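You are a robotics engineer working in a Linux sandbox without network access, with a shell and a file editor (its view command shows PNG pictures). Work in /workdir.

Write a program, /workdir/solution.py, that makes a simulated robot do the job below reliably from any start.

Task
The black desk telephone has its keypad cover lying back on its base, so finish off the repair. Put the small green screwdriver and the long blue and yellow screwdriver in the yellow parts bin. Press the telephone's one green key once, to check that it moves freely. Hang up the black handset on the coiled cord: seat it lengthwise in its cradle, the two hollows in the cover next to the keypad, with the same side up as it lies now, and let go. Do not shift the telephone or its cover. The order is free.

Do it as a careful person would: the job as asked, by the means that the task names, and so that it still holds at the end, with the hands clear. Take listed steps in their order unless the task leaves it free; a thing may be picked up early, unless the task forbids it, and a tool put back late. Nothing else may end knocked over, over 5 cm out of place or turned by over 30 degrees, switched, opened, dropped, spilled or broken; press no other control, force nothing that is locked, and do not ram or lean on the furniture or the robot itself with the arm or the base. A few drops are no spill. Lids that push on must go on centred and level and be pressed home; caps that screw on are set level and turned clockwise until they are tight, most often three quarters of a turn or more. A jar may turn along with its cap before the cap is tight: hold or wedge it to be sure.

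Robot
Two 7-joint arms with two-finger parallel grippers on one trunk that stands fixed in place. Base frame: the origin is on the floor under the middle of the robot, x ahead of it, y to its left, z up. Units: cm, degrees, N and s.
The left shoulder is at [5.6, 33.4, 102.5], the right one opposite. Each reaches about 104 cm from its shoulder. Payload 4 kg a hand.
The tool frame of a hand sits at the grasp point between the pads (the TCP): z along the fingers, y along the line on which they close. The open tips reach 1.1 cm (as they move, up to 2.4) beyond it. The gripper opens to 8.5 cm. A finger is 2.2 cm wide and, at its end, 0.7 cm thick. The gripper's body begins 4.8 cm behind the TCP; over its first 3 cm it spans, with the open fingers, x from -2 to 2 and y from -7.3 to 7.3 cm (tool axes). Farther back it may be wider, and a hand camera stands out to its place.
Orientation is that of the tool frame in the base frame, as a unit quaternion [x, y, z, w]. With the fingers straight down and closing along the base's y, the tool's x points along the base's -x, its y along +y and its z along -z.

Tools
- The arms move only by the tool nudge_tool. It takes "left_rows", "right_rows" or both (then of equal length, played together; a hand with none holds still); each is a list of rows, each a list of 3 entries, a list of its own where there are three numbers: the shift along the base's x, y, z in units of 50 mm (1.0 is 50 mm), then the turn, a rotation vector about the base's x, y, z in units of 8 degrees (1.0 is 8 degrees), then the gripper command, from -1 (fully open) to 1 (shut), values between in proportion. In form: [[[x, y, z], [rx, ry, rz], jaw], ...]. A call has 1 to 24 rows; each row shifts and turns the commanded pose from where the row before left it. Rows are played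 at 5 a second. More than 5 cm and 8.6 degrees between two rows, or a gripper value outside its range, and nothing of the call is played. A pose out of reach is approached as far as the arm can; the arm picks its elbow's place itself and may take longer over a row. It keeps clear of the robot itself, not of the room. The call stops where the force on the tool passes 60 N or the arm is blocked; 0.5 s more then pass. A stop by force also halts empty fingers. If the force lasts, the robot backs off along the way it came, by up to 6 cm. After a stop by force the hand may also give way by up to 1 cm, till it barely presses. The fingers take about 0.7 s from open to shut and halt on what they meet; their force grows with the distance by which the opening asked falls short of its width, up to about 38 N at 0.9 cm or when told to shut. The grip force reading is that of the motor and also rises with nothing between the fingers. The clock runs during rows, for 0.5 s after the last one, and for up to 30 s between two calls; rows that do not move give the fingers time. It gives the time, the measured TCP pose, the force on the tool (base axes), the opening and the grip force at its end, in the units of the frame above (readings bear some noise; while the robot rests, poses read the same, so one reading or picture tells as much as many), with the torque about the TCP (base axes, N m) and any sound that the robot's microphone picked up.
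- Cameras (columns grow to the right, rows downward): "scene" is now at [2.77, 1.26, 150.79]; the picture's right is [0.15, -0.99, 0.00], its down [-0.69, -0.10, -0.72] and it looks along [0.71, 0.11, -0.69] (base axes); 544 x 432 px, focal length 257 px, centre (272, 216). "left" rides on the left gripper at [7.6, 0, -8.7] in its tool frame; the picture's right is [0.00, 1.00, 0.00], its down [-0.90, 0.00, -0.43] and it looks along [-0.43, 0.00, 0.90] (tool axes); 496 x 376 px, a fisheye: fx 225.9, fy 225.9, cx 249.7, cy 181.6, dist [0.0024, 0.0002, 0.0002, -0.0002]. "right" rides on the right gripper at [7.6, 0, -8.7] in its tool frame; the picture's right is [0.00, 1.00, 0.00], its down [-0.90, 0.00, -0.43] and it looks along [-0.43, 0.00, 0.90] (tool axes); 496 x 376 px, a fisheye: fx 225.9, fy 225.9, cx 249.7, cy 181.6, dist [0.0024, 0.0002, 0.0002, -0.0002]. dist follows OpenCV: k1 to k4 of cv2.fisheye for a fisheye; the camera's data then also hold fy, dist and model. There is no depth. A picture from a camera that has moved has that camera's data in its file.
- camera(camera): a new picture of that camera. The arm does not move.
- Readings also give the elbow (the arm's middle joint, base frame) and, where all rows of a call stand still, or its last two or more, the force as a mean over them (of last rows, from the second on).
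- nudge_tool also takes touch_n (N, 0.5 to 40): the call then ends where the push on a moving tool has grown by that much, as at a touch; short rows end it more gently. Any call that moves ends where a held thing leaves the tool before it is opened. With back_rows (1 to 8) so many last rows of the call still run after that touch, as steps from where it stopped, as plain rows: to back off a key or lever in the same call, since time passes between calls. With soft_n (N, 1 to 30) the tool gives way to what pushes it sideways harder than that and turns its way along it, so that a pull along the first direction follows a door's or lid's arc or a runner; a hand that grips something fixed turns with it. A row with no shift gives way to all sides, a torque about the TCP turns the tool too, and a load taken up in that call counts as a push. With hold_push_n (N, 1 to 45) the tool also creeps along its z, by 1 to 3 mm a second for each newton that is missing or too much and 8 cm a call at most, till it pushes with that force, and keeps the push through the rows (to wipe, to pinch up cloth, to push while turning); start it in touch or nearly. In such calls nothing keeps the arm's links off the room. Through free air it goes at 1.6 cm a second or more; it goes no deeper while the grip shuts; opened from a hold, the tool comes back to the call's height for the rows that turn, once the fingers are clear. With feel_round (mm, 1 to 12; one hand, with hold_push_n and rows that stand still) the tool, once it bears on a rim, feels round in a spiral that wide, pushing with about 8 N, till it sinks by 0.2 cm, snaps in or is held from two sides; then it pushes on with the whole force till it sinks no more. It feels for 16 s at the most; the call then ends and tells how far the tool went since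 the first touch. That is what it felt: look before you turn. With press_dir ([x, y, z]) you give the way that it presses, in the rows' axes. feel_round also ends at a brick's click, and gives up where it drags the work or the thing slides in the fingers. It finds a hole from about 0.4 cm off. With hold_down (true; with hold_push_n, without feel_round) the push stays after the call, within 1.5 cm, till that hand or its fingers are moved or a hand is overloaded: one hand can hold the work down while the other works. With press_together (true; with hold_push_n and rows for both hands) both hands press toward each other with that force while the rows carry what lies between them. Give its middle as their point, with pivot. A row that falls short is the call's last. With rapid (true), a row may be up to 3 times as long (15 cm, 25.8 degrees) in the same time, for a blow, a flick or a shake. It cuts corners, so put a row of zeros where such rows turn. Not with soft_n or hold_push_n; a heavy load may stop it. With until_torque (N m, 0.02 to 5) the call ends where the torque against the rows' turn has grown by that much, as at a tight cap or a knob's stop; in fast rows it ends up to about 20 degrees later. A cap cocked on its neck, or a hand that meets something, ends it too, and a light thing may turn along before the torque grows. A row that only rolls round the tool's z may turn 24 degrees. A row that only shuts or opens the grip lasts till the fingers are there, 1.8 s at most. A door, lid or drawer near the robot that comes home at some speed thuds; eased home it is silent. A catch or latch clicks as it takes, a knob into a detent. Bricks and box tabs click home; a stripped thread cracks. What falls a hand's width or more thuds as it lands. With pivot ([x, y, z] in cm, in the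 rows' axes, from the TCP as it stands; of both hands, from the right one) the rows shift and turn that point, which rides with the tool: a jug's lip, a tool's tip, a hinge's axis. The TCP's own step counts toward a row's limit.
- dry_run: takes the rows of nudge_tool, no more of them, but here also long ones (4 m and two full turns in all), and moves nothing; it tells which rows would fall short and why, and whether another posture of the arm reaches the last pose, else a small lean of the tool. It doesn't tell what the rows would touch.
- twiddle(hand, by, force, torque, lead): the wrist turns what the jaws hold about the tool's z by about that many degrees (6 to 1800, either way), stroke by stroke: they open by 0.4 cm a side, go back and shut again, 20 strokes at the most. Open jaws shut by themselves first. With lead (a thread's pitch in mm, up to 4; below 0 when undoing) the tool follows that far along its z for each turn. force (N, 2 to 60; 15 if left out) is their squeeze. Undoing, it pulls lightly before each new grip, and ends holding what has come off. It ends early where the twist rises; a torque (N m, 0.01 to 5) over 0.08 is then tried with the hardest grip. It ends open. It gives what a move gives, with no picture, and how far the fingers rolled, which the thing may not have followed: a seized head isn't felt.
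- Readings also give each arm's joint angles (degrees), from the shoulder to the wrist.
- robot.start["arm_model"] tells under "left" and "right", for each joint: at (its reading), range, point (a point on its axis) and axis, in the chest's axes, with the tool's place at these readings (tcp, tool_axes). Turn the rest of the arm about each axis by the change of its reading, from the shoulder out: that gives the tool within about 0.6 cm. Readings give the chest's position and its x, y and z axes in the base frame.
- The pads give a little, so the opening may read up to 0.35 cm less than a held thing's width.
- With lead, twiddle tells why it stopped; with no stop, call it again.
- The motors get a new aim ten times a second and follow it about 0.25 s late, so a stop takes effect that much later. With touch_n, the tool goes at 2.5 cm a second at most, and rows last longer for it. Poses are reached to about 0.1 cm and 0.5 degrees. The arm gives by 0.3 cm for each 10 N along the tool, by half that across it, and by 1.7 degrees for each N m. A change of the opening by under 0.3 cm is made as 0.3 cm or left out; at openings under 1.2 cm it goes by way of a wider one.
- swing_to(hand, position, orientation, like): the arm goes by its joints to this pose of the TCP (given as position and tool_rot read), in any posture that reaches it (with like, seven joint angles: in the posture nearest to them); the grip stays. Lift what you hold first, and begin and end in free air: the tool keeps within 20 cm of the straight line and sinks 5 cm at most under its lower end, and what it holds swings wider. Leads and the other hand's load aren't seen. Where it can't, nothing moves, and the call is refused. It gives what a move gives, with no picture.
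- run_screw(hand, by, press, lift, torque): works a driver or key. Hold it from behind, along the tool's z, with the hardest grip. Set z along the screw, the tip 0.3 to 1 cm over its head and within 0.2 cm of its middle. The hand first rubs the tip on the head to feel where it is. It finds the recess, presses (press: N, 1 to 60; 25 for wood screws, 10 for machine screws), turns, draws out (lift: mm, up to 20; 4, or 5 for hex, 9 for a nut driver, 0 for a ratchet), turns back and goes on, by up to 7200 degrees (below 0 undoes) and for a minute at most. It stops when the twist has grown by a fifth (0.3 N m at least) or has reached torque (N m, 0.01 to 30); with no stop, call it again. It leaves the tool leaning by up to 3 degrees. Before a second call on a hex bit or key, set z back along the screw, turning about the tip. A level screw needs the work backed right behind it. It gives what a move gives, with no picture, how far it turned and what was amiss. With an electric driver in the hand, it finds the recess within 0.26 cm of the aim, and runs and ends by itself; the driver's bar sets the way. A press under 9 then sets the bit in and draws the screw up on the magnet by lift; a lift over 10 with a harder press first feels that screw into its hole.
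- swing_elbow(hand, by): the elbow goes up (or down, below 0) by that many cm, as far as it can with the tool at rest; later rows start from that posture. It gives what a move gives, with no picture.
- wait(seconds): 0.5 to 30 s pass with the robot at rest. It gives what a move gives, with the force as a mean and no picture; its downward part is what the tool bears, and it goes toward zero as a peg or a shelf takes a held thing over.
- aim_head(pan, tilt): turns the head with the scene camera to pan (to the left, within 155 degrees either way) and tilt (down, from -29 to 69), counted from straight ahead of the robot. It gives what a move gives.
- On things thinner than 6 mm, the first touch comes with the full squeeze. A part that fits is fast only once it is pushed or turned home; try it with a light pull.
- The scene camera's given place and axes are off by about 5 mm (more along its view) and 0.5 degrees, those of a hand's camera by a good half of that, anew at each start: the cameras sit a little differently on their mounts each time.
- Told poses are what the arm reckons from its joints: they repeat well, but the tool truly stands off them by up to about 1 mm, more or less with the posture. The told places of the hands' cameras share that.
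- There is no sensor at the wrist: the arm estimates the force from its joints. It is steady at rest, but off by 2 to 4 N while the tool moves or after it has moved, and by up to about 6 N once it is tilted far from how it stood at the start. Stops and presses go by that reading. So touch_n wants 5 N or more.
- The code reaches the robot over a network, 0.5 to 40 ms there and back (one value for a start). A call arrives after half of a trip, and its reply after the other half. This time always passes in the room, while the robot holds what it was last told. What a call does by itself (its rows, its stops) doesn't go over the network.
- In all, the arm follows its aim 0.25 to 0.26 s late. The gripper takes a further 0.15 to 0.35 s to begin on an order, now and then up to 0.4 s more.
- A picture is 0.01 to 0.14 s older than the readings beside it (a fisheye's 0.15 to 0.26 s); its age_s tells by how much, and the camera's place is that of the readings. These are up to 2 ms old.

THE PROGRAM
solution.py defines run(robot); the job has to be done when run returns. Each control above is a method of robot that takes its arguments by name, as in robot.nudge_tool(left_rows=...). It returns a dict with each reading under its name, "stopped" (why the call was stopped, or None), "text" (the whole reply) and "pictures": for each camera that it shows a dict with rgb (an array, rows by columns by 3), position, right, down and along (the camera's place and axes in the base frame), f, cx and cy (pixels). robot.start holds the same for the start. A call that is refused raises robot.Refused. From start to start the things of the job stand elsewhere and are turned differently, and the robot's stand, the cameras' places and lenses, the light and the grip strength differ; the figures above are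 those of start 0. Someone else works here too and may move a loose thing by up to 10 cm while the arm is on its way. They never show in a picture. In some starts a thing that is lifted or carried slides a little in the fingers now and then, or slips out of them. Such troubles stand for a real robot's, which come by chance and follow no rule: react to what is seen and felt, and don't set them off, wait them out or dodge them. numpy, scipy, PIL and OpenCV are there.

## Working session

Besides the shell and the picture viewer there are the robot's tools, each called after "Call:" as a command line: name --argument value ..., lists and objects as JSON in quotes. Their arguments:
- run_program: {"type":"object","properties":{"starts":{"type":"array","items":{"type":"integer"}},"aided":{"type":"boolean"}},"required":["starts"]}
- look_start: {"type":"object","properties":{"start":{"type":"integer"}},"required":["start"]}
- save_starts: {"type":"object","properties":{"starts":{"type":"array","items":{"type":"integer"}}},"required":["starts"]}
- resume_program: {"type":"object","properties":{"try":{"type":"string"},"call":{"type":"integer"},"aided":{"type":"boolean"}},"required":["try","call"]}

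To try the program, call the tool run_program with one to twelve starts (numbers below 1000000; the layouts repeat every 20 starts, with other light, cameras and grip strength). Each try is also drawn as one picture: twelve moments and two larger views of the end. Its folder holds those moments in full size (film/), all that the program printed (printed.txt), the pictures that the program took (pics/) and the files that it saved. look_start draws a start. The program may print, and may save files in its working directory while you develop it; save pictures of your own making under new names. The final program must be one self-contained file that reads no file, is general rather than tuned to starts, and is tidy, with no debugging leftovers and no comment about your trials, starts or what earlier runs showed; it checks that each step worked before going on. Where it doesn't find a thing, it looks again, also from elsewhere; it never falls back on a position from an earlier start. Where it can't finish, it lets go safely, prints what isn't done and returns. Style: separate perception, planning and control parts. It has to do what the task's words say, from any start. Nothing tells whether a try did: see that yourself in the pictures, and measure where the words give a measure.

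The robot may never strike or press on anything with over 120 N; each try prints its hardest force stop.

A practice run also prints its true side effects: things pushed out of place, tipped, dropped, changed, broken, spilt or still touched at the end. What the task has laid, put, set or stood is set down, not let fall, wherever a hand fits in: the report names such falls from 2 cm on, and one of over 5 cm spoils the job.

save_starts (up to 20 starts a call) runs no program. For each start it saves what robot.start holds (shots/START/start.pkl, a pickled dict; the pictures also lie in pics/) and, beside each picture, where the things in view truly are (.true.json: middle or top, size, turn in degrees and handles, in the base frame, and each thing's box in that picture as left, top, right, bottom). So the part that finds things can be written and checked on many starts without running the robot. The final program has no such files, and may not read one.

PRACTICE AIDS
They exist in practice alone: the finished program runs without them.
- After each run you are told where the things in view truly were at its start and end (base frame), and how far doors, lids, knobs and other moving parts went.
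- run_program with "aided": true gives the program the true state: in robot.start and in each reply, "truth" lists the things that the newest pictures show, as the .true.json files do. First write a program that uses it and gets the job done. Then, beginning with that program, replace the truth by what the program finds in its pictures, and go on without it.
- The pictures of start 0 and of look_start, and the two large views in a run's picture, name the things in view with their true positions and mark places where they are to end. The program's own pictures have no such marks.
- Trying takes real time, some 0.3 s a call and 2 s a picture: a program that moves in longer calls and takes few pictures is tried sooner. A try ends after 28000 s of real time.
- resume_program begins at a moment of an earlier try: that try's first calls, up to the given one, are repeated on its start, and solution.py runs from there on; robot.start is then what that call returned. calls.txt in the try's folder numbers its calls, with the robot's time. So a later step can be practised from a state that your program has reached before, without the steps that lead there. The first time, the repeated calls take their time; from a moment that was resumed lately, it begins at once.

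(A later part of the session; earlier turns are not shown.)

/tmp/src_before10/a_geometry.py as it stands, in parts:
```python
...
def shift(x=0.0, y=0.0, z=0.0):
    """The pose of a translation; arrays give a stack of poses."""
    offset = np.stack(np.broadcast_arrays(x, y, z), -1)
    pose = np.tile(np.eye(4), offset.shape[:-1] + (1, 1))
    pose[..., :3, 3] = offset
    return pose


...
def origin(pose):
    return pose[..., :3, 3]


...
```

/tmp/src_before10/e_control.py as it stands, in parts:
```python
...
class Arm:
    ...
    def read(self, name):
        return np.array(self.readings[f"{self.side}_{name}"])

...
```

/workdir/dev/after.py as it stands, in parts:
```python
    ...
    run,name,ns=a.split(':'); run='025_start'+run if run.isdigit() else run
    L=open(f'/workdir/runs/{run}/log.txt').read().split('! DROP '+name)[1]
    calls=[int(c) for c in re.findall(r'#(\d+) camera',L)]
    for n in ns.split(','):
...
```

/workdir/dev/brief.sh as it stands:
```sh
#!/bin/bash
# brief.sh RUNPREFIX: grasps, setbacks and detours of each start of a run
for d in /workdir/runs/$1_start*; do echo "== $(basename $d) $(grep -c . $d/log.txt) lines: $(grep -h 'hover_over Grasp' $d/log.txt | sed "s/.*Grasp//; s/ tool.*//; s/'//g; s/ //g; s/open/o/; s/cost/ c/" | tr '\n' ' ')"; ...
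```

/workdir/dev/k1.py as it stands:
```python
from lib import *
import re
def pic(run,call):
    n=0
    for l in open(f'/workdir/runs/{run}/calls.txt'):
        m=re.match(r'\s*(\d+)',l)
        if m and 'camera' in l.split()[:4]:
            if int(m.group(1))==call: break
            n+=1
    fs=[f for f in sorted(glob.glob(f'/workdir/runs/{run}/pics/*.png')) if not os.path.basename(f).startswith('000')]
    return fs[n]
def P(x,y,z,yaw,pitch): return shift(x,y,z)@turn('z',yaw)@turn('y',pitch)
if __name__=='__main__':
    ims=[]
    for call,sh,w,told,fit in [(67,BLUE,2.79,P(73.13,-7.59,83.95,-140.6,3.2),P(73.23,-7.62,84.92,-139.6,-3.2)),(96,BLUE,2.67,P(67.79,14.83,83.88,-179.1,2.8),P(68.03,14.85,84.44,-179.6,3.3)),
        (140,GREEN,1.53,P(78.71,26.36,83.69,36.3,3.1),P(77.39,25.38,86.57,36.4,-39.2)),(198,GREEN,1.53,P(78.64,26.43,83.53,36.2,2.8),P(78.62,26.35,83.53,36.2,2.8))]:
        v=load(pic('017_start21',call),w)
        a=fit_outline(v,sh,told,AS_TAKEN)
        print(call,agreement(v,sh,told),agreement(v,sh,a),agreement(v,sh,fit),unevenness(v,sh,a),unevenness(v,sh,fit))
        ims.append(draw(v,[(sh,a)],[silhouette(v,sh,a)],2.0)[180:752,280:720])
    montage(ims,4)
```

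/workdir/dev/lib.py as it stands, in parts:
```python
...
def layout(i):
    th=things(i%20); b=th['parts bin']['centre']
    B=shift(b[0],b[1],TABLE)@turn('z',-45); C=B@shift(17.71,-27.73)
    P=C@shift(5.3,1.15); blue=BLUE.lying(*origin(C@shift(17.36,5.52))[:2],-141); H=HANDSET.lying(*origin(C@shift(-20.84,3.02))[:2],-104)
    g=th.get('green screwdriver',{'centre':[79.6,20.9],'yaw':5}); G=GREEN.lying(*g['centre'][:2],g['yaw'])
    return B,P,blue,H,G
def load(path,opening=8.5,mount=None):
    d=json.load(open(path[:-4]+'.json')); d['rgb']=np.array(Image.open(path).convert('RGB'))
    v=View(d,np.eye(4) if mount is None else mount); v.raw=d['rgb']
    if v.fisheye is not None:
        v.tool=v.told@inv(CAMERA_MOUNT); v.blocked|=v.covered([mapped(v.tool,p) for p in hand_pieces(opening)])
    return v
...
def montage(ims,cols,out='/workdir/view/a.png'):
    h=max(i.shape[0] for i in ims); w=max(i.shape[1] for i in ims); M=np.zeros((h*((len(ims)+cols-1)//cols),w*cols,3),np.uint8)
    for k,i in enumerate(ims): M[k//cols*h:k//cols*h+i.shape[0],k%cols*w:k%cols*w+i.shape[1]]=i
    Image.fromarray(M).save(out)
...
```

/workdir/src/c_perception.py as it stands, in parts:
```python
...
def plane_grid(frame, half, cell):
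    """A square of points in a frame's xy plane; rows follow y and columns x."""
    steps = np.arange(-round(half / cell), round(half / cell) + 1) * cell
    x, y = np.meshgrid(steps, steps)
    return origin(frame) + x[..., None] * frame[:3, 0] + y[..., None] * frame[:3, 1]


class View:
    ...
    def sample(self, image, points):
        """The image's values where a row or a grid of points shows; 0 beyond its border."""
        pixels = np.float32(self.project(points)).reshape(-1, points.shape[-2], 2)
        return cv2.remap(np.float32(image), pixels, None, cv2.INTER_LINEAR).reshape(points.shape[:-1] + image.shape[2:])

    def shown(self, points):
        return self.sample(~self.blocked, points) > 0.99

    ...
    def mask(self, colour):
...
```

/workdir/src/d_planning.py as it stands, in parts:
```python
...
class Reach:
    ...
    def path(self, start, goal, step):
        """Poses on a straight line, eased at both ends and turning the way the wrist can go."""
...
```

Call:
run_program --starts '[71,72,73,74,75,76,77,78,79,80]'

```text
start 71: the program ran to its end; ended at 504 s after 206 calls; force stops 0; side effects: none; picture: runs/028_start71/film.png
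truly, at the start (base frame, cm): green screwdriver middle [69.9, 6.7, 75.6], turned -155.0 degrees; parts bin middle [56.9, 18.8, 81.2], turned -45.0 degrees; blue screwdriver middle [66.0, -21.7, 75.9], turned -141.0 degrees; speaker key middle [54.2, -25.4, 78.2], slid to -0.0 (shut 0.0, open 0.2); telephone handset middle [37.2, 3.5, 77.0], turned 166.0 degrees; handset cradle top [49.8, -13.4, 77.7], turned -45.0 degrees; star key middle [49.3, -20.6, 78.2], slid to -0.0 (shut 0.0, open 0.2); seven key middle [50.5, -19.3, 78.3], slid to -0.0 (shut 0.0, open 0.2); four key middle [51.8, -18.0, 78.5], slid to -0.0 (shut 0.0, open 0.2); zero key middle [50.8, -22.2, 78.2], slid to -0.0 (shut 0.0, open 0.2); eight key middle [52.1, -20.9, 78.3], slid to -0.0 (shut 0.0, open 0.2); one key middle [53.1, -16.7, 78.7], slid to -0.0 (shut 0.0, open 0.2); five key middle [53.4, -19.6, 78.5], slid to -0.0 (shut 0.0, open 0.2); hash key middle [52.4, -23.7, 78.2], slid to -0.0 (shut 0.0, open 0.2); two key middle [54.7, -18.3, 78.7], slid to -0.0 (shut 0.0, open 0.2); nine key middle [53.7, -22.4, 78.3], slid to -0.0 (shut 0.0, open 0.2)
truly, at the end (base frame, cm): green screwdriver middle [52.1, 15.8, 76.0], turned -97.0 degrees; parts bin middle [56.9, 18.8, 81.2], turned -45.0 degrees; blue screwdriver middle [57.7, 19.0, 76.3], turned 75.0 degrees; speaker key middle [54.2, -25.4, 78.2], slid to -0.0 (shut 0.0, open 0.2); telephone handset middle [49.5, -13.6, 79.7], turned -45.0 degrees; handset cradle top [49.8, -13.3, 77.7], turned -45.0 degrees
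truly, parts that move: speaker key slides from 0 (shut) to 2 (open) mm: -0 at the start, -0 to 1.5 on the way, -0 at the end; star key slides from 0 (shut) to 2 (open) mm: -0 at the start, -0 to -0 on the way, -0 at the end; seven key slides from 0 (shut) to 2 (open) mm: -0 at the start, -0 to -0 on the way, -0 at the end; four key slides from 0 (shut) to 2 (open) mm: -0 at the start, -0 to -0 on the way, -0 at the end; zero key slides from 0 (shut) to 2 (open) mm: -0 at the start, -0 to -0 on the way, -0 at the end; eight key slides from 0 (shut) to 2 (open) mm: -0 at the start, -0 to -0 on the way, -0 at the end; one key slides from 0 (shut) to 2 (open) mm: -0 at the start, -0 to -0 on the way, -0 at the end; five key slides from 0 (shut) to 2 (open) mm: -0 at the start, -0 to -0 on the way, -0 at the end
Could not put the green screwdriver in the bin: it slipped out of the fingers
Done.
cpu 132 s

start 72: the program ran to its end; ended at 553 s after 209 calls; force stops 0; side effects: none; picture: runs/028_start72/film.png
truly, at the start (base frame, cm): green screwdriver middle [71.0, 12.3, 75.6], turned 95.0 degrees; parts bin middle [60.4, 22.3, 81.2], turned -45.0 degrees; blue screwdriver middle [69.5, -18.2, 75.9], turned -141.0 degrees; telephone handset middle [40.8, 7.0, 77.0], turned 166.0 degrees; handset cradle top [53.4, -9.8, 77.7], turned -45.0 degrees; star key middle [52.8, -17.1, 78.2], slid to -0.0 (shut 0.0, open 0.2); coiled cord middle [46.3, 10.5, 75.5]; telephone cover middle [57.9, -12.8, 78.0], turned -45.0 degrees; strip of black tape middle [34.1, -5.5, 75.0], turned -45.0 degrees; telephone base middle [59.6, -11.3, 76.7], turned -46.0 degrees
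truly, at the end (base frame, cm): green screwdriver middle [56.3, 19.2, 76.0], turned -96.0 degrees; parts bin middle [60.9, 22.3, 81.2], turned -44.0 degrees; blue screwdriver middle [60.8, 21.9, 76.3], turned -104.0 degrees; speaker key middle [57.7, -21.9, 78.2], slid to -0.0 (shut 0.0, open 0.2); telephone handset middle [53.0, -10.1, 79.7], turned -45.0 degrees; handset cradle top [53.3, -9.8, 77.7], turned -45.0 degrees
truly, parts that move: star key slides from 0 (shut) to 2 (open) mm: -0 at the start, -0 to -0 on the way, -0 at the end; glue gun trigger slides from 0 (shut) to 11 (open) mm: -0 at the start, -0 to -0 on the way, -0 at the end; speaker key slides from 0 (shut) to 2 (open) mm: -0 at the start, -0 to 1.5 on the way, -0 at the end; hold key slides from 0 (shut) to 2 (open) mm: -0 at the start, -0 to -0 on the way, -0 at the end; memory one key slides from 0 (shut) to 2 (open) mm: -0 at the start, -0 to -0 on the way, -0 at the end; exit key slides from 0 (shut) to 2 (open) mm: -0 at the start, -0 to -0 on the way, -0 at the end; delete key slides from 0 (shut) to 2 (open) mm: -0 at the start, -0 to -0 on the way, -0 at the end; mute key slides from 0 (shut) to 2 (open) mm: -0 at the start, -0 to -0 on the way, -0 at the end
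Done.
cpu 153 s

start 73: the program ran to its end; ended at 475 s after 194 calls; force stops 0; side effects: none; picture: runs/028_start73/film.png
truly, at the start (base frame, cm): green screwdriver middle [71.1, 8.2, 75.6], turned -14.0 degrees; parts bin middle [64.0, 25.8, 81.2], turned -45.0 degrees; blue screwdriver middle [73.1, -14.7, 75.9], turned -141.0 degrees; telephone handset middle [44.3, 10.6, 77.0], turned 166.0 degrees; handset cradle top [56.9, -6.3, 77.7], turned -45.0 degrees; coiled cord middle [49.8, 14.0, 75.5]; strip of black tape middle [37.7, -2.0, 75.0], turned -45.0 degrees
truly, at the end (base frame, cm): green screwdriver middle [59.1, 25.0, 76.0], turned 78.0 degrees; parts bin middle [64.0, 25.8, 81.2], turned -45.0 degrees; blue screwdriver middle [64.2, 26.5, 76.3], turned 77.0 degrees; speaker key middle [61.2, -18.3, 78.2], slid to -0.0 (shut 0.0, open 0.2); telephone handset middle [56.8, -6.6, 79.7], turned -44.0 degrees; handset cradle top [56.9, -6.3, 77.7], turned -45.0 degrees
truly, parts that move: glue gun trigger slides from 0 (shut) to 11 (open) mm: -0 at the start, -0 to -0 on the way, -0 at the end; speaker key slides from 0 (shut) to 2 (open) mm: -0 at the start, -0 to 1.5 on the way, -0 at the end; hold key slides from 0 (shut) to 2 (open) mm: -0 at the start, -0 to -0 on the way, -0 at the end; exit key slides from 0 (shut) to 2 (open) mm: -0 at the start, -0 to -0 on the way, -0 at the end; memory one key slides from 0 (shut) to 2 (open) mm: -0 at the start, -0 to -0 on the way, -0 at the end; delete key slides from 0 (shut) to 2 (open) mm: -0 at the start, -0 to -0 on the way, -0 at the end; mute key slides from 0 (shut) to 2 (open) mm: -0 at the start, -0 to -0 on the way, -0 at the end; volume key slides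 from 0 (shut) to 2 (open) mm: -0 at the start, -0 to -0 on the way, -0 at the end
Done.
cpu 131 s

start 74: the program ran to its end; ended at 399 s after 165 calls; force stops 0; side effects: none; picture: runs/028_start74/film.png
truly, at the start (base frame, cm): green screwdriver middle [73.7, 13.6, 75.6], turned 122.0 degrees; parts bin middle [60.5, 22.3, 81.2], turned -45.0 degrees; blue screwdriver middle [69.5, -18.2, 75.9], turned -141.0 degrees; telephone handset middle [40.8, 7.0, 77.0], turned 166.0 degrees; handset cradle top [53.4, -9.9, 77.7], turned -45.0 degrees; strip of black tape middle [34.1, -5.6, 75.0], turned -45.0 degrees
truly, at the end (base frame, cm): green screwdriver middle [55.9, 19.4, 76.0], turned -96.0 degrees; parts bin middle [60.5, 22.3, 81.2], turned -45.0 degrees; blue screwdriver middle [61.9, 22.3, 76.3], turned 72.0 degrees; speaker key middle [57.7, -21.9, 78.2], slid to -0.0 (shut 0.0, open 0.2); telephone handset middle [53.3, -10.0, 79.7], turned -45.0 degrees; handset cradle top [53.3, -9.8, 77.7], turned -45.0 degrees
truly, parts that move: speaker key slides from 0 (shut) to 2 (open) mm: -0 at the start, -0 to 1.5 on the way, -0 at the end; hold key slides from 0 (shut) to 2 (open) mm: -0 at the start, -0 to -0 on the way, -0 at the end; mute key slides from 0 (shut) to 2 (open) mm: -0 at the start, -0 to -0 on the way, -0 at the end; memory one key slides from 0 (shut) to 2 (open) mm: -0 at the start, -0 to -0 on the way, -0 at the end; exit key slides from 0 (shut) to 2 (open) mm: -0 at the start, -0 to -0 on the way, -0 at the end; two key slides from 0 (shut) to 2 (open) mm: -0 at the start, -0 to -0 on the way, -0 at the end; volume key slides from 0 (shut) to 2 (open) mm: -0 at the start, -0 to -0 on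 the way, -0 at the end; delete key slides from 0 (shut) to 2 (open) mm: -0 at the start, -0 to -0 on the way, -0 at the end
Done.
cpu 91 s

start 75: the program ran to its end; ended at 478 s after 199 calls; force stops 0; side effects: none; picture: runs/028_start75/film.png
truly, at the start (base frame, cm): green screwdriver middle [74.0, 16.8, 75.6], turned -175.0 degrees; parts bin middle [67.5, 29.3, 81.2], turned -45.0 degrees; blue screwdriver middle [76.6, -11.2, 75.9], turned -141.0 degrees; telephone handset middle [47.8, 14.1, 77.0], turned 166.0 degrees; handset cradle top [60.4, -2.8, 77.7], turned -45.0 degrees; seven key middle [61.1, -8.7, 78.3], slid to -0.0 (shut 0.0, open 0.2); strip of black tape middle [41.2, 1.5, 75.0], turned -45.0 degrees; telephone cover middle [65.0, -5.7, 78.0], turned -45.0 degrees; telephone base middle [66.7, -4.2, 76.7], turned -46.0 degrees
truly, at the end (base frame, cm): green screwdriver middle [72.5, 32.3, 76.0], turned 83.0 degrees; parts bin middle [67.5, 29.3, 81.2], turned -45.0 degrees; blue screwdriver middle [67.7, 30.1, 76.3], turned 77.0 degrees; speaker key middle [64.8, -14.8, 78.2], slid to -0.0 (shut 0.0, open 0.2); telephone handset middle [60.2, -3.0, 79.7], turned -45.0 degrees; handset cradle top [60.4, -2.8, 77.7], turned -45.0 degrees
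truly, parts that move: seven key slides from 0 (shut) to 2 (open) mm: -0 at the start, -0 to -0 on the way, -0 at the end; multimeter dial turns from 0 (shut) to 90 (open) degrees: -0 at the start, -0 to -0 on the way, -0 at the end; glue gun trigger slides from 0 (shut) to 11 (open) mm: -0 at the start, -0 to -0 on the way, -0 at the end; speaker key slides from 0 (shut) to 2 (open) mm: -0 at the start, -0 to 1.5 on the way, -0 at the end; mute key slides from 0 (shut) to 2 (open) mm: -0 at the start, -0 to -0 on the way, -0 at the end; one key slides from 0 (shut) to 2 (open) mm: -0 at the start, -0 to -0 on the way, -0 at the end; hold key slides from 0 (shut) to 2 (open) mm: -0 at the start, -0 to -0 on the way, -0 at the end; two key slides from 0 (shut) to 2 (open) mm: -0 at the start, -0 to -0 on the way, -0 at the end
Done.
cpu 121 s

start 76: the program ran to its end; ended at 479 s after 195 calls; force stops 0; side effects: none; picture: runs/028_start76/film.png
truly, at the start (base frame, cm): green screwdriver middle [72.6, 12.6, 75.6], turned -166.0 degrees; parts bin middle [64.0, 25.8, 81.2], turned -45.0 degrees; blue screwdriver middle [73.1, -14.7, 75.9], turned -141.0 degrees; telephone handset middle [44.3, 10.6, 77.0], turned 166.0 degrees; handset cradle top [56.9, -6.3, 77.7], turned -45.0 degrees; star key middle [56.3, -13.5, 78.2], slid to -0.0 (shut 0.0, open 0.2); telephone cover middle [61.5, -9.2, 78.0], turned -45.0 degrees; strip of black tape middle [37.7, -2.0, 75.0], turned -45.0 degrees; telephone base middle [63.1, -7.7, 76.7], turned -46.0 degrees; coiled cord middle [49.8, 14.0, 75.5]
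truly, at the end (base frame, cm): green screwdriver middle [59.5, 22.8, 76.0], turned -95.0 degrees; parts bin middle [64.0, 25.8, 81.3], turned -45.0 degrees; blue screwdriver middle [64.0, 25.1, 76.3], turned -105.0 degrees; speaker key middle [61.2, -18.3, 78.2], slid to -0.0 (shut 0.0, open 0.2); telephone handset middle [56.8, -6.7, 79.7], turned -45.0 degrees; handset cradle top [56.9, -6.3, 77.7], turned -45.0 degrees
truly, parts that move: star key slides from 0 (shut) to 2 (open) mm: -0 at the start, -0 to -0 on the way, -0 at the end; glue gun trigger slides from 0 (shut) to 11 (open) mm: -0 at the start, -0 to -0 on the way, -0 at the end; speaker key slides from 0 (shut) to 2 (open) mm: -0 at the start, -0 to 1.5 on the way, -0 at the end; hold key slides from 0 (shut) to 2 (open) mm: -0 at the start, -0 to -0 on the way, -0 at the end; exit key slides from 0 (shut) to 2 (open) mm: -0 at the start, -0 to -0 on the way, -0 at the end; memory one key slides from 0 (shut) to 2 (open) mm: -0 at the start, -0 to -0 on the way, -0 at the end; delete key slides from 0 (shut) to 2 (open) mm: -0 at the start, -0 to -0 on the way, -0 at the end; mute key slides from 0 (shut) to 2 (open) mm: -0 at the start, -0 to -0 on the way, -0 at the end
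Done.
cpu 134 s

start 77: the program ran to its end; ended at 447 s after 182 calls; force stops 0; side effects: none; picture: runs/028_start77/film.png
truly, at the start (base frame, cm): green screwdriver middle [71.7, 0.3, 75.6], turned -132.0 degrees; parts bin middle [60.5, 22.3, 81.2], turned -45.0 degrees; blue screwdriver middle [69.5, -18.2, 75.9], turned -141.0 degrees; telephone handset middle [40.8, 7.0, 77.0], turned 166.0 degrees; handset cradle top [53.4, -9.9, 77.7], turned -45.0 degrees; coiled cord middle [46.3, 10.5, 75.5]; strip of black tape middle [34.1, -5.6, 75.0], turned -45.0 degrees
truly, at the end (base frame, cm): green screwdriver middle [56.8, 19.5, 76.0], turned -85.0 degrees; parts bin middle [60.5, 22.3, 81.3], turned -45.0 degrees; blue screwdriver middle [60.9, 22.3, 76.3], turned -104.0 degrees; speaker key middle [57.7, -21.9, 78.2], slid to -0.0 (shut 0.0, open 0.2); telephone handset middle [53.2, -10.1, 79.7], turned -44.0 degrees; handset cradle top [53.3, -9.8, 77.7], turned -45.0 degrees
truly, parts that move: glue gun trigger slides from 0 (shut) to 11 (open) mm: -0 at the start, -0 to -0 on the way, -0 at the end; speaker key slides from 0 (shut) to 2 (open) mm: -0 at the start, -0 to 1.5 on the way, -0 at the end; hold key slides from 0 (shut) to 2 (open) mm: -0 at the start, -0 to -0 on the way, -0 at the end; exit key slides from 0 (shut) to 2 (open) mm: -0 at the start, -0 to -0 on the way, -0 at the end; memory one key slides from 0 (shut) to 2 (open) mm: -0 at the start, -0 to -0 on the way, -0 at the end; delete key slides from 0 (shut) to 2 (open) mm: -0 at the start, -0 to -0 on the way, -0 at the end; mute key slides from 0 (shut) to 2 (open) mm: -0 at the start, -0 to -0 on the way, -0 at the end; volume key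 slides from 0 (shut) to 2 (open) mm: -0 at the start, -0 to -0 on the way, -0 at the end
Done.
cpu 123 s

start 78: the program ran to its end; ended at 505 s after 193 calls; force stops 0; side effects: none; picture: runs/028_start78/film.png
truly, at the start (base frame, cm): green screwdriver middle [65.2, 8.9, 75.6], turned 64.0 degrees; parts bin middle [56.9, 25.8, 81.2], turned -45.0 degrees; blue screwdriver middle [66.0, -14.7, 75.9], turned -141.0 degrees; telephone handset middle [37.2, 10.5, 77.0], turned 166.0 degrees; handset cradle top [49.8, -6.3, 77.7], turned -45.0 degrees; coiled cord middle [42.7, 14.0, 75.5]; star key middle [49.2, -13.5, 78.2], slid to -0.0 (shut 0.0, open 0.2); seven key middle [50.5, -12.3, 78.3], slid to -0.0 (shut 0.0, open 0.2); one key middle [53.1, -9.7, 78.7], slid to -0.0 (shut 0.0, open 0.2); strip of black tape middle [30.6, -2.0, 75.0], turned -45.0 degrees; telephone cover middle [54.4, -9.3, 78.0], turned -45.0 degrees
truly, at the end (base frame, cm): green screwdriver middle [51.7, 23.1, 76.0], turned -103.0 degrees; parts bin middle [56.9, 25.8, 81.2], turned -45.0 degrees; blue screwdriver middle [57.3, 26.3, 76.3], turned 73.0 degrees; speaker key middle [54.2, -18.4, 78.2], slid to -0.0 (shut 0.0, open 0.2); telephone handset middle [49.7, -6.5, 79.7], turned -46.0 degrees; handset cradle top [49.8, -6.3, 77.7], turned -45.0 degrees
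truly, parts that move: star key slides from 0 (shut) to 2 (open) mm: -0 at the start, -0 to -0 on the way, -0 at the end; seven key slides from 0 (shut) to 2 (open) mm: -0 at the start, -0 to -0 on the way, -0 at the end; one key slides from 0 (shut) to 2 (open) mm: -0 at the start, -0 to -0 on the way, -0 at the end; glue gun trigger slides from 0 (shut) to 11 (open) mm: -0 at the start, -0 to -0 on the way, -0 at the end; speaker key slides from 0 (shut) to 2 (open) mm: -0 at the start, -0 to 1.5 on the way, -0 at the end; hold key slides from 0 (shut) to 2 (open) mm: -0 at the start, -0 to -0 on the way, -0 at the end; memory one key slides from 0 (shut) to 2 (open) mm: -0 at the start, -0 to -0 on the way, -0 at the end; exit key slides from 0 (shut) to 2 (open) mm: -0 at the start, -0 to -0 on the way, -0 at the end
Done.
cpu 141 s

start 79: the program ran to its end; ended at 594 s after 230 calls; force stops 0; side effects: none; picture: runs/028_start79/film.png
truly, at the start (base frame, cm): green screwdriver middle [70.3, 15.9, 75.6], turned 83.0 degrees; parts bin middle [64.0, 32.9, 81.2], turned -45.0 degrees; blue screwdriver middle [73.1, -7.6, 75.9], turned -141.0 degrees; telephone handset middle [44.3, 17.6, 77.0], turned 166.0 degrees; handset cradle top [56.9, 0.8, 77.7], turned -45.0 degrees; coiled cord middle [49.8, 21.1, 75.5]; strip of black tape middle [37.7, 5.1, 75.0], turned -45.0 degrees
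truly, at the end (base frame, cm): green screwdriver middle [62.3, 34.7, 76.0], turned 82.0 degrees; parts bin middle [64.0, 32.9, 81.2], turned -45.0 degrees; blue screwdriver middle [63.8, 32.2, 76.3], turned -105.0 degrees; speaker key middle [61.2, -11.3, 78.2], slid to -0.0 (shut 0.0, open 0.2); telephone handset middle [56.9, 0.5, 79.7], turned -45.0 degrees; handset cradle top [56.9, 0.8, 77.7], turned -45.0 degrees
truly, parts that move: speaker key slides from 0 (shut) to 2 (open) mm: -0 at the start, -0 to 1.5 on the way, -0 at the end; hold key slides from 0 (shut) to 2 (open) mm: -0 at the start, -0 to -0 on the way, -0 at the end; memory one key slides from 0 (shut) to 2 (open) mm: -0 at the start, -0 to -0 on the way, -0 at the end; exit key slides from 0 (shut) to 2 (open) mm: -0 at the start, -0 to -0 on the way, -0 at the end; delete key slides from 0 (shut) to 2 (open) mm: -0 at the start, -0 to -0 on the way, -0 at the end; two key slides from 0 (shut) to 2 (open) mm: -0 at the start, -0 to -0 on the way, -0 at the end; mute key slides from 0 (shut) to 2 (open) mm: -0 at the start, -0 to -0 on the way, -0 at the end; memory two key slides from 0 (shut) to 2 (open) mm: -0 at the start, -0 to -0 on the way, -0 at the end
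Done.
cpu 180 s

start 80: the program ran to its end; ended at 423 s after 180 calls; force stops 0; side effects: none; picture: runs/028_start80/film.png
truly, at the start (base frame, cm): green screwdriver middle [78.2, 17.9, 75.6], turned 23.0 degrees; parts bin middle [71.1, 32.9, 81.2], turned -45.0 degrees; blue screwdriver middle [80.1, -7.6, 75.9], turned -141.0 degrees; telephone handset middle [51.4, 17.6, 77.0], turned 166.0 degrees; handset cradle top [64.0, 0.8, 77.7], turned -45.0 degrees; coiled cord middle [56.9, 21.1, 75.5]; strip of black tape middle [44.7, 5.1, 75.0], turned -45.0 degrees; telephone cover middle [68.5, -2.2, 78.0], turned -45.0 degrees
truly, at the end (base frame, cm): green screwdriver middle [67.5, 33.0, 76.0], turned 83.0 degrees; parts bin middle [71.1, 32.9, 81.2], turned -45.0 degrees; blue screwdriver middle [70.6, 33.9, 76.8], turned -167.0 degrees; speaker key middle [68.3, -11.3, 78.2], slid to -0.0 (shut 0.0, open 0.2); telephone handset middle [63.9, 0.6, 79.7], turned -45.0 degrees; handset cradle top [63.9, 0.8, 77.7], turned -45.0 degrees
truly, parts that move: speaker key slides from 0 (shut) to 2 (open) mm: -0 at the start, -0 to 1.5 on the way, -0 at the end; hold key slides from 0 (shut) to 2 (open) mm: -0 at the start, -0 to -0 on the way, -0 at the end; exit key slides from 0 (shut) to 2 (open) mm: -0 at the start, -0 to -0 on the way, -0 at the end; mute key slides from 0 (shut) to 2 (open) mm: -0 at the start, -0 to -0 on the way, -0 at the end; volume key slides from 0 (shut) to 2 (open) mm: -0 at the start, -0 to -0 on the way, -0 at the end; memory one key slides from 0 (shut) to 2 (open) mm: -0 at the start, -0 to -0 on the way, -0 at the end; delete key slides from 0 (shut) to 2 (open) mm: -0 at the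 start, -0 to -0 on the way, -0 at the end; two key slides from 0 (shut) to 2 (open) mm: -0 at the start, -0 to -0 on the way, -0 at the end
Done.
cpu 100 s
```

```bash
cd /workdir && dev/brief.sh 028 190
```

```text
== 028_start71 400 lines: (left,-2.2,180,12)o3.0 c0.75 (left,-2.2,180,12)o3.0 c0.75 (right,-2.2,180,12)o3.0 c0.75 (right,-3.6,0,6)o3.0 c1.93 (left,0.0,0,-6)o7.0 c0.02 
100: < close_on False
143: #78 nudge_tool L t=208 rows 15 at [64.05, 14.11, 91.39] F [2.8, 2.2, -1.1] w 0.00 j3 6 STOPPED row 8 (left hand): the held thing left the tool; the commanded p heard: thud
144: ! carry: it slipped out of the fingers
145: ! lower_into_bin: it slipped out of the fingers
146: ! stow: it slipped out of the fingers
== 028_start72 408 lines: (left,-2.2,180,12)o3.0 c0.75 (left,-2.2,180,12)o3.0 c1.18 (right,-5.7,180,12)o3.5 c1.38 (left,-5.7,0,-12)o4.1 c0.07 (left,0.0,0,-6)o7.0 c0.02 
100: < close_on False
== 028_start73 379 lines: (left,-2.2,0,0)o3.0 c0.47 (right,-5.7,180,12)o3.5 c2.24 (left,-3.6,180,6)o3.6 c0.26 (left,0.0,0,-6)o7.0 c0.02 
== 028_start74 313 lines: (left,-2.2,180,12)o3.0 c0.75 (right,-3.6,0,0)o3.0 c3.68 (left,0.0,0,-6)o7.0 c0.02 
== 028_start75 384 lines: (left,-2.2,180,6)o3.0 c0.60 (right,-7.3,180,24)o3.6 c2.20 (left,-3.6,180,6)o3.6 c0.26 (left,0.0,0,-6)o7.0 c0.02 
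== 028_start76 380 lines: (left,-2.2,180,12)o3.0 c0.75 (right,-5.7,180,12)o3.5 c1.53 (left,-5.7,180,18)o4.1 c0.15 (left,0.0,0,-6)o7.0 c0.02 
== 028_start77 360 lines: (right,-2.2,180,18)o3.0 c0.92 (right,-7.3,180,18)o3.6 c2.47 (left,-5.7,0,-18)o4.1 c0.15 (left,0.0,0,-6)o7.0 c0.02 
== 028_start78 365 lines: (left,-2.2,180,12)o3.0 c1.01 (left,-2.2,180,12)o3.0 c0.75 (right,-3.6,0,6)o3.0 c1.96 (left,0.0,0,-6)o7.0 c0.04 
261: fit_held [4.1s] told (56.49 26.65 90.53|yaw 74.6 pitch 2.9) fitted (56.62 26.41 90.57|yaw 77.0 pitch 3.3) rel (-0.20 -0.19 0.00|yaw 2.4 pitch 0.0) fit 0.72
== 028_start79 449 lines: (left,-2.2,0,0)o2.4 c0.90 (left,-2.2,0,6)o4.8 c1.58 (left,-2.2,0,18)o3.0 c0.92 (right,-5.7,180,18)o3.5 c3.01 (left,-5.7,0,-12)o4.1 c0.07 (left,0.0,0,-6)o7.0 c0.02 
139: < close_on False
== 028_start80 356 lines: (left,-2.2,0,6)o3.0 c1.20 (right,-5.7,180,30)o3.5 c7.22 (left,-5.7,180,18)o4.1 c0.15 (left,0.0,0,-6)o7.0 c0.02 
```

View /workdir/runs/028_start80/film.png

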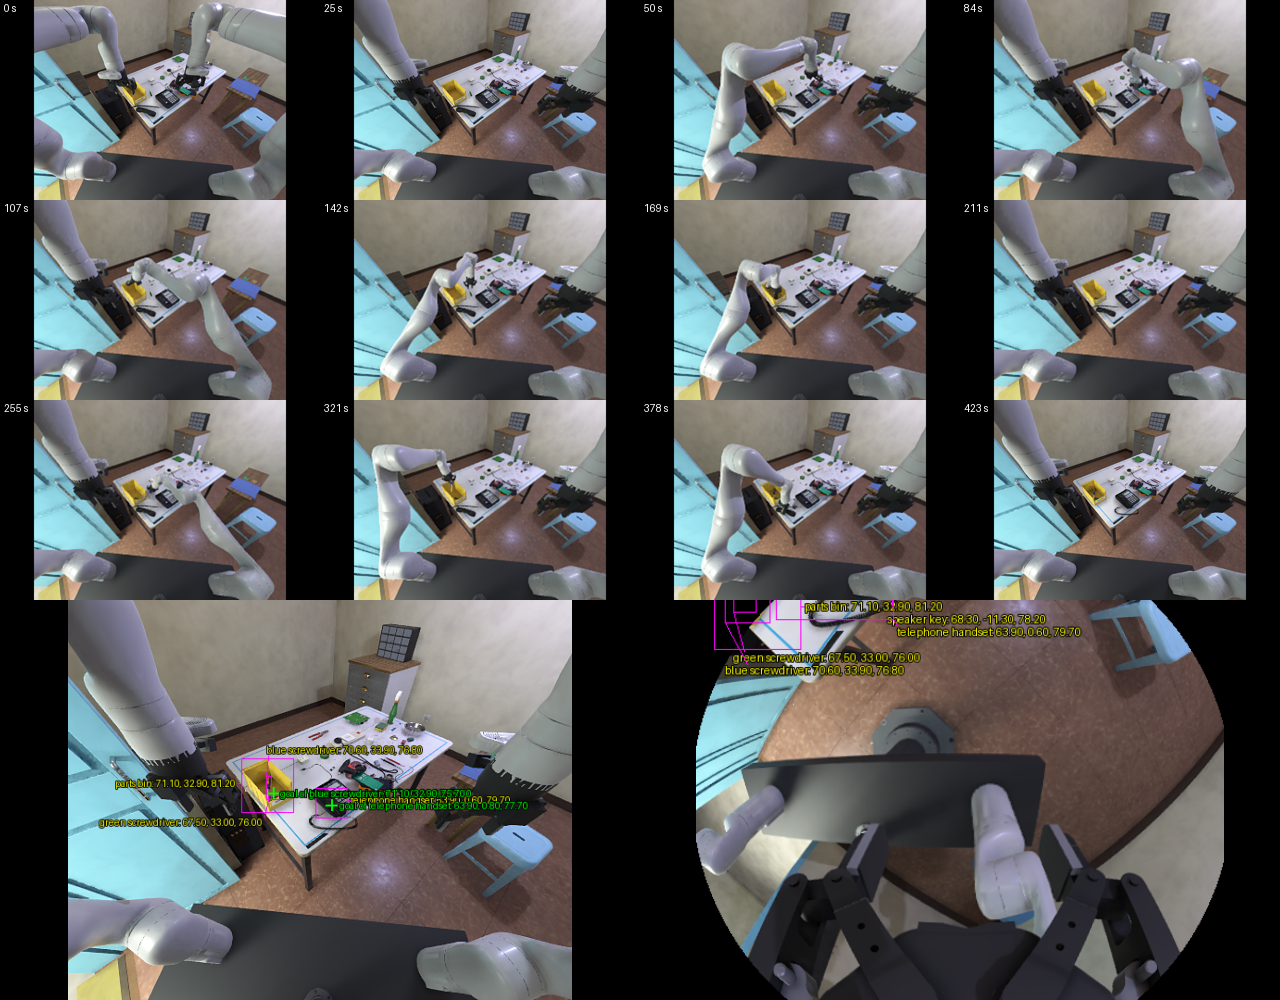

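```bash
cd /workdir/dev && cat > ends.py <<'E'
# ends.py RUNPREFIX: last picture of the bin and of the cradle of each start
from k1 import *
ims=[]
for d in sorted(glob.glob(f'/workdir/runs/{sys.argv[1]}_start*')):
    run=os.path.basename(d); L=open(d+'/log.txt').read()
    b=int(re.findall(r'#(\d+) camera',L.split('> check_bin')[-1])[0]); c=int(re.findall(r'#(\d+) camera',L)[-1])
    for call,box in ((b,np.s_[50:300,150:350]),(c,np.s_[50:300,110:360])):
        im=np.array(Image.open(pic(run,call)).convert('RGB')); im=(255*(im/255.)**0.7).astype(np.uint8)[box].copy()
        cv2.putText(im,run[9:],(2,14),0,0.5,(255,0,0),2); ims.append(im)
montage([np.hstack(ims[k:k+2]) for k in range(0,len(ims),2)],3)
E
python ends.py 028; cd ..; for r in 71 72; do sed -n '88,104p' runs/028_start$r/log.txt | sed 's/^ *//' | cut -c1-150; echo; done; grep -n "locate parts bin (\|> lower_into\|> let_go\|STOPPED" runs/028_start72/log.txt | sed 's/: */: /; s/ 75.00//; s/ pitch.*//; s/locate parts //' | tr '\n' ' ' | cut -c1-1800
```

```text
> refine left green screwdriver Grasp('left', -2.2, 180, 12) open 3.0 cost 0.75 tool (71.65 7.43 77.60|yaw 25.5 pitch -12.0)
#51 camera left
locate green screwdriver (70.03 6.67 75.63|yaw -155.2 pitch 3.0)
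locate parts bin (57.11 18.98 75.00|yaw -45.1 pitch -0.0)
< refine Grasp('left', -2.2, 180, 12) open 3.0 cost 0.75 tool (71.67 7.43 77.60|yaw 24.8 pitch -12.0)
#52 nudge_tool L t=150 rows 1 at [71.65, 7.48, 85.56] F [0.7, 0.2, -0.6] w 2.92 j3 1
< hover_over Grasp('left', -2.2, 180, 12) open 3.0 cost 0.75 tool (71.67 7.43 77.60|yaw 24.8 pitch -12.0)
> close_on green screwdriver Grasp('left', -2.2, 180, 12) open 3.0 cost 0.75 tool (71.67 7.43 77.60|yaw 24.8 pitch -12.0)
> feel_toward (71.68 7.44 77.56|yaw 24.8 pitch -12.0)
#53 nudge_tool L t=155 rows 21 at [71.71, 7.45, 77.6] F [1.1, 1.0, 1.7] w 2.92 j3 2
< feel_toward 0.06
#55 camera left
< close_on False
> hover_over green screwdriver function
> find green screwdriver
#56 nudge_tool L t=160 rows 16 at [71.65, 7.43, 95.41] F [1.5, 1.5, 0.1] w 2.92 j3 2
#57 nudge_tool L t=162 rows 3 at [71.65, 7.43, 95.39] F [1.5, 1.2, -0.3] w 8.53 j3 2

> refine left green screwdriver Grasp('left', -2.2, 180, 12) open 3.0 cost 0.75 tool (71.17 10.38 77.60|yaw -85.4 pitch -12.0)
#51 camera left
locate green screwdriver (70.91 12.11 75.63|yaw 97.8 pitch 3.0)
locate parts bin (60.36 22.41 75.00|yaw -44.2 pitch -0.0)
< refine Grasp('left', -2.2, 180, 12) open 3.0 cost 0.75 tool (71.16 10.33 77.60|yaw -82.2 pitch -12.0)
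#52 nudge_tool L t=155 rows 1 at [71.2, 10.39, 85.68] F [0.2, 2.4, 1.5] w 2.96 j3 -0
< hover_over Grasp('left', -2.2, 180, 12) open 3.0 cost 0.75 tool (71.16 10.33 77.60|yaw -82.2 pitch -12.0)
> close_on green screwdriver Grasp('left', -2.2, 180, 12) open 3.0 cost 0.75 tool (71.16 10.33 77.60|yaw -82.2 pitch -12.0)
> feel_toward (71.16 10.32 77.56|yaw -82.2 pitch -12.0)
#53 nudge_tool L t=160 rows 21 at [71.22, 10.35, 77.66] F [-0.1, 1.1, 2.1] w 2.96 j3 -1
< feel_toward 0.12
#55 camera left
< close_on False
> hover_over green screwdriver function
> find green screwdriver
#56 nudge_tool L t=165 rows 16 at [71.19, 10.4, 95.46] F [-0.2, 3.1, -0.4] w 2.96 j3 0
#57 nudge_tool L t=167 rows 3 at [71.2, 10.4, 95.45] F [-0.2, 3.1, -0.4] w 8.53 j3 0

8: bin (61.44 23.38|yaw -44.4 66: bin (62.10 24.20|yaw -44.5 76: bin (60.36 22.41|yaw -44.2 84: bin (60.36 22.41|yaw -44.2 91: bin (60.36 22.41|yaw -44.2 108: bin (60.36 22.41|yaw -44.2 115: bin (60.36 22.41|yaw -44.2 122: bin (60.36 22.41|yaw -44.2 135: > lower_into_bin 3.50 151: bin (60.54 22.41|yaw -44.3 163: > let_go 171: bin (60.81 22.27|yaw -44.0 178: bin (60.81 22.28|yaw -44.1 195: bin (60.45 22.66|yaw -44.8 210: bin (60.63 21.59|yaw -44.1 217: bin (60.50 21.83|yaw -44.4 224: bin (60.50 21.83|yaw -44.4 236: > lower_into_bin 3.50 251: > let_go 258: bin (60.58 22.25|yaw -44.1 267: bin (60.66 22.34|yaw -43.7 275: bin (60.62 22.53|yaw -44.7 282: bin (60.62 22.53|yaw -44.7 295: > lower_into_bin 4.50 308: bin (60.84 22.27|yaw -44.2 320: > let_go 328: bin (60.83 22.28|yaw -44.0 339: bin (61.06 22.72|yaw -44.0 347: bin (61.06 22.72|yaw -44.0 354: bin (61.06 22.72|yaw -44.0 399: > let_go 
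```

View /workdir/view/a.png

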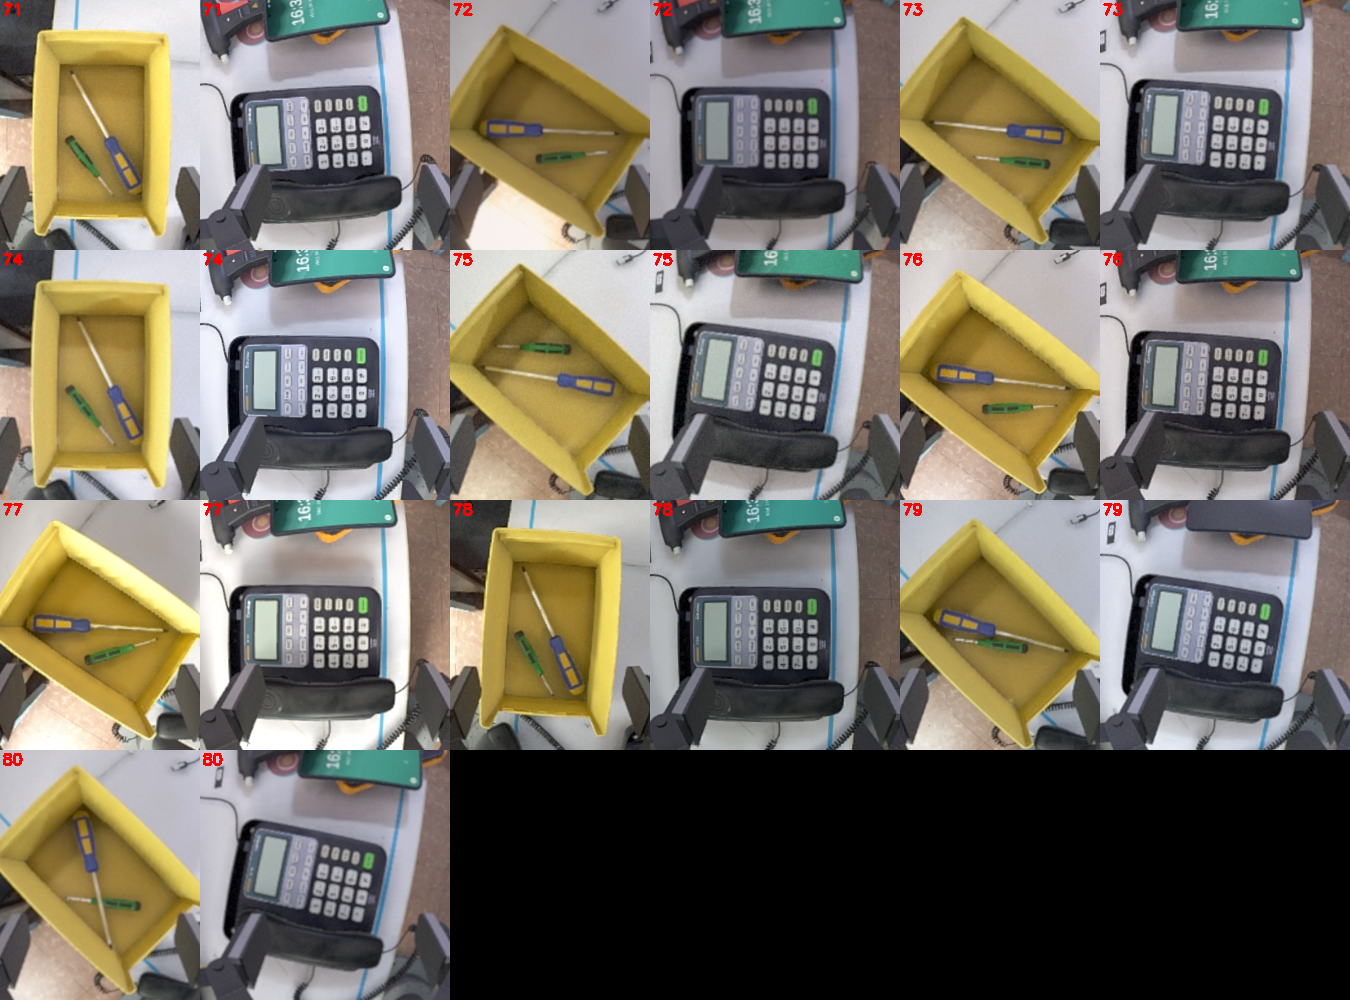

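```bash
cd /workdir && for r in 71 72; do sed -n '104,124p' runs/028_start$r/log.txt | grep "locate green" | sed 's/^ *//' | cut -c1-150; done; sed -n '135,172p' runs/028_start72/log.txt | sed 's/^ *//' | grep -v "camera\|> carry\|look_at_load" | cut -c1-170; cd dev; cat > p6.py <<'E'
from k1 import *
import sys
for run in sys.argv[1:]:
    i=int(run.split('start')[1]); P=layout(i)[1]; blue=layout(i)[2]
    spot=origin(blue)+(0.6,-10.4,4.0); t=0; out=[]
    for l in open(f'/workdir/runs/{run}/log.txt'):
        if m:=re.search(r' t=(\d+)',l): t=int(m.group(1))
        if m:=re.search(r'#(\d+) camera (left|right)',l):
            v=load(pic(run,int(m.group(1)))); pts=plane_grid(shift(*spot),2.0,0.5)
            if v.shown(pts).mean()>0.9: out.append('%d:%.1f'%(t,v.sample(v.mask('green'),pts).mean()))
    print(run,' '.join(out[-22:]))
E
python p6.py 028_start79 028_start72 026_start68 026_start66 023_start57
```

```text
locate green screwdriver (74.57 9.45 75.63|yaw -153.4 pitch 3.0)
locate green screwdriver (74.45 9.39 75.63|yaw -154.0 pitch 3.0)
locate green screwdriver (74.41 9.41 75.63|yaw -154.9 pitch 3.0)
locate green screwdriver (77.11 14.29 75.63|yaw 94.2 pitch 3.0)
locate green screwdriver (77.13 14.35 75.63|yaw 94.8 pitch 3.0)
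locate green screwdriver (77.10 14.33 75.63|yaw 95.5 pitch 3.0)
> lower_into_bin 3.50
fit_held [0.2s] told (77.11 14.34 83.66|yaw 95.3 pitch 2.8) fitted (77.08 14.28 83.66|yaw 94.7 pitch 2.8) rel (-0.05 0.04 0.00|yaw -0.6 pitch 0.0) fit 0.98
into_bin Placement(0.15 tool (56.46 21.10 78.35|yaw 82.6 pitch -11.9) thing (55.99 19.42 76.28|yaw -96.2 pitch 3.0))
#77 nudge_tool L t=211 rows 5 at [77.09, 12.58, 92.02] F [0.0, 1.2, 0.3] w 1.51 j3 -2
#78 nudge_tool L t=215 rows 18 at [67.47, 16.51, 92.41] F [0.3, 1.7, 0.7] w 1.51 j3 19
#79 nudge_tool L t=219 rows 18 at [57.19, 20.78, 92.08] F [1.1, 0.0, 1.8] w 1.51 j3 43
#80 swing_elbow L t=221 at [57.28, 20.78, 92.13] F [0.7, 0.8, 2.2] w 1.51 j3 13
#81 nudge_tool L t=222 rows 2 at [56.51, 21.08, 92.18] F [0.9, 0.0, 2.3] w 1.51 j3 15
fit_held [0.3s] told (56.02 19.42 90.07|yaw -96.2 pitch 2.8) fitted (56.07 19.48 90.07|yaw -95.3 pitch 2.9) rel (-0.06 0.05 -0.00|yaw 0.8 pitch -0.0) fit 0.92
locate parts bin (60.54 22.41 75.00|yaw -44.3 pitch -0.0)
into_bin Placement(0.17 tool (56.58 21.09 78.36|yaw 81.6 pitch -11.8) thing (56.13 19.47 76.29|yaw -96.3 pitch 3.0))
#84 nudge_tool L t=224 rows 1 at [56.62, 21.09, 92.12] F [-0.8, -0.6, 2.1] w 1.51 j3 15
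> feel_toward (56.58 21.09 86.36|yaw 81.6 pitch -11.8)
#85 nudge_tool L t=228 rows 16 at [56.63, 21.14, 86.29] F [1.3, -0.7, 2.4] w 1.51 j3 15
< feel_toward 0.10
> feel_toward (56.58 21.09 86.36|yaw 81.6 pitch -11.8)
< feel_toward 0.10
> feel_toward (56.58 21.09 78.36|yaw 81.6 pitch -11.8)
#86 nudge_tool L t=233 rows 21 at [56.62, 21.1, 78.37] F [-1.3, 0.7, 1.8] w 1.51 j3 14
< feel_toward 0.04
> let_go
#87 nudge_tool L t=235 rows 3 at [56.61, 21.09, 78.33] F [-0.7, -0.1, 2.5] w 3.13 j3 14
#88 nudge_tool L t=238 rows 16 at [56.56, 21.11, 96.18] F [0.5, 0.2, -0.8] w 3.13 j3 16
#89 nudge_tool L t=240 rows 3 at [56.57, 21.11, 96.15] F [0.6, 0.0, -0.9] w 8.53 j3 16
< lower_into_bin True
> check_bin
#90 swing_to L t=246 at [57.75, 22.99, 99.9] F [0.8, 4.3, -0.6] w 8.53 j3 -2
locate parts bin (60.81 22.27 75.00|yaw -44.0 pitch -0.0)
locate blue screwdriver (77.92 -10.11 75.90|yaw 48.1 pitch 3.0)
028_start79 32:0.9 42:0.7 48:0.7 58:0.5 74:0.7 86:0.3 181:0.5 241:0.5 247:0.5 312:0.1 312:0.1 325:0.8 340:0.9 511:0.2 589:0.0
028_start72 36:0.9 45:0.9 50:0.8 60:0.8 78:1.0 89:0.8 171:0.6 246:0.8 246:0.8 260:0.9 280:1.0 466:0.9 548:0.8
026_start68 53:1.0 63:1.0 80:1.0 88:1.0 114:1.0 181:0.9 230:1.0 250:0.9 250:0.9 262:1.0 303:1.0 314:1.0 334:1.0 426:1.0 505:0.9 513:0.9 524:1.0 528:1.0 537:1.0 613:0.0 621:0.0 669:0.0
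026_start66 34:1.0 43:1.0 48:1.0 58:0.9 76:1.0 83:0.9 153:1.0 215:1.0 311:1.0 311:1.0 324:1.0 435:1.0 500:1.0 576:1.0 582:1.0 631:0.0
023_start57 34:1.0 44:1.0 49:1.0 58:1.0 76:1.0 87:1.0 189:1.0 298:1.0 362:1.0 439:1.0
```

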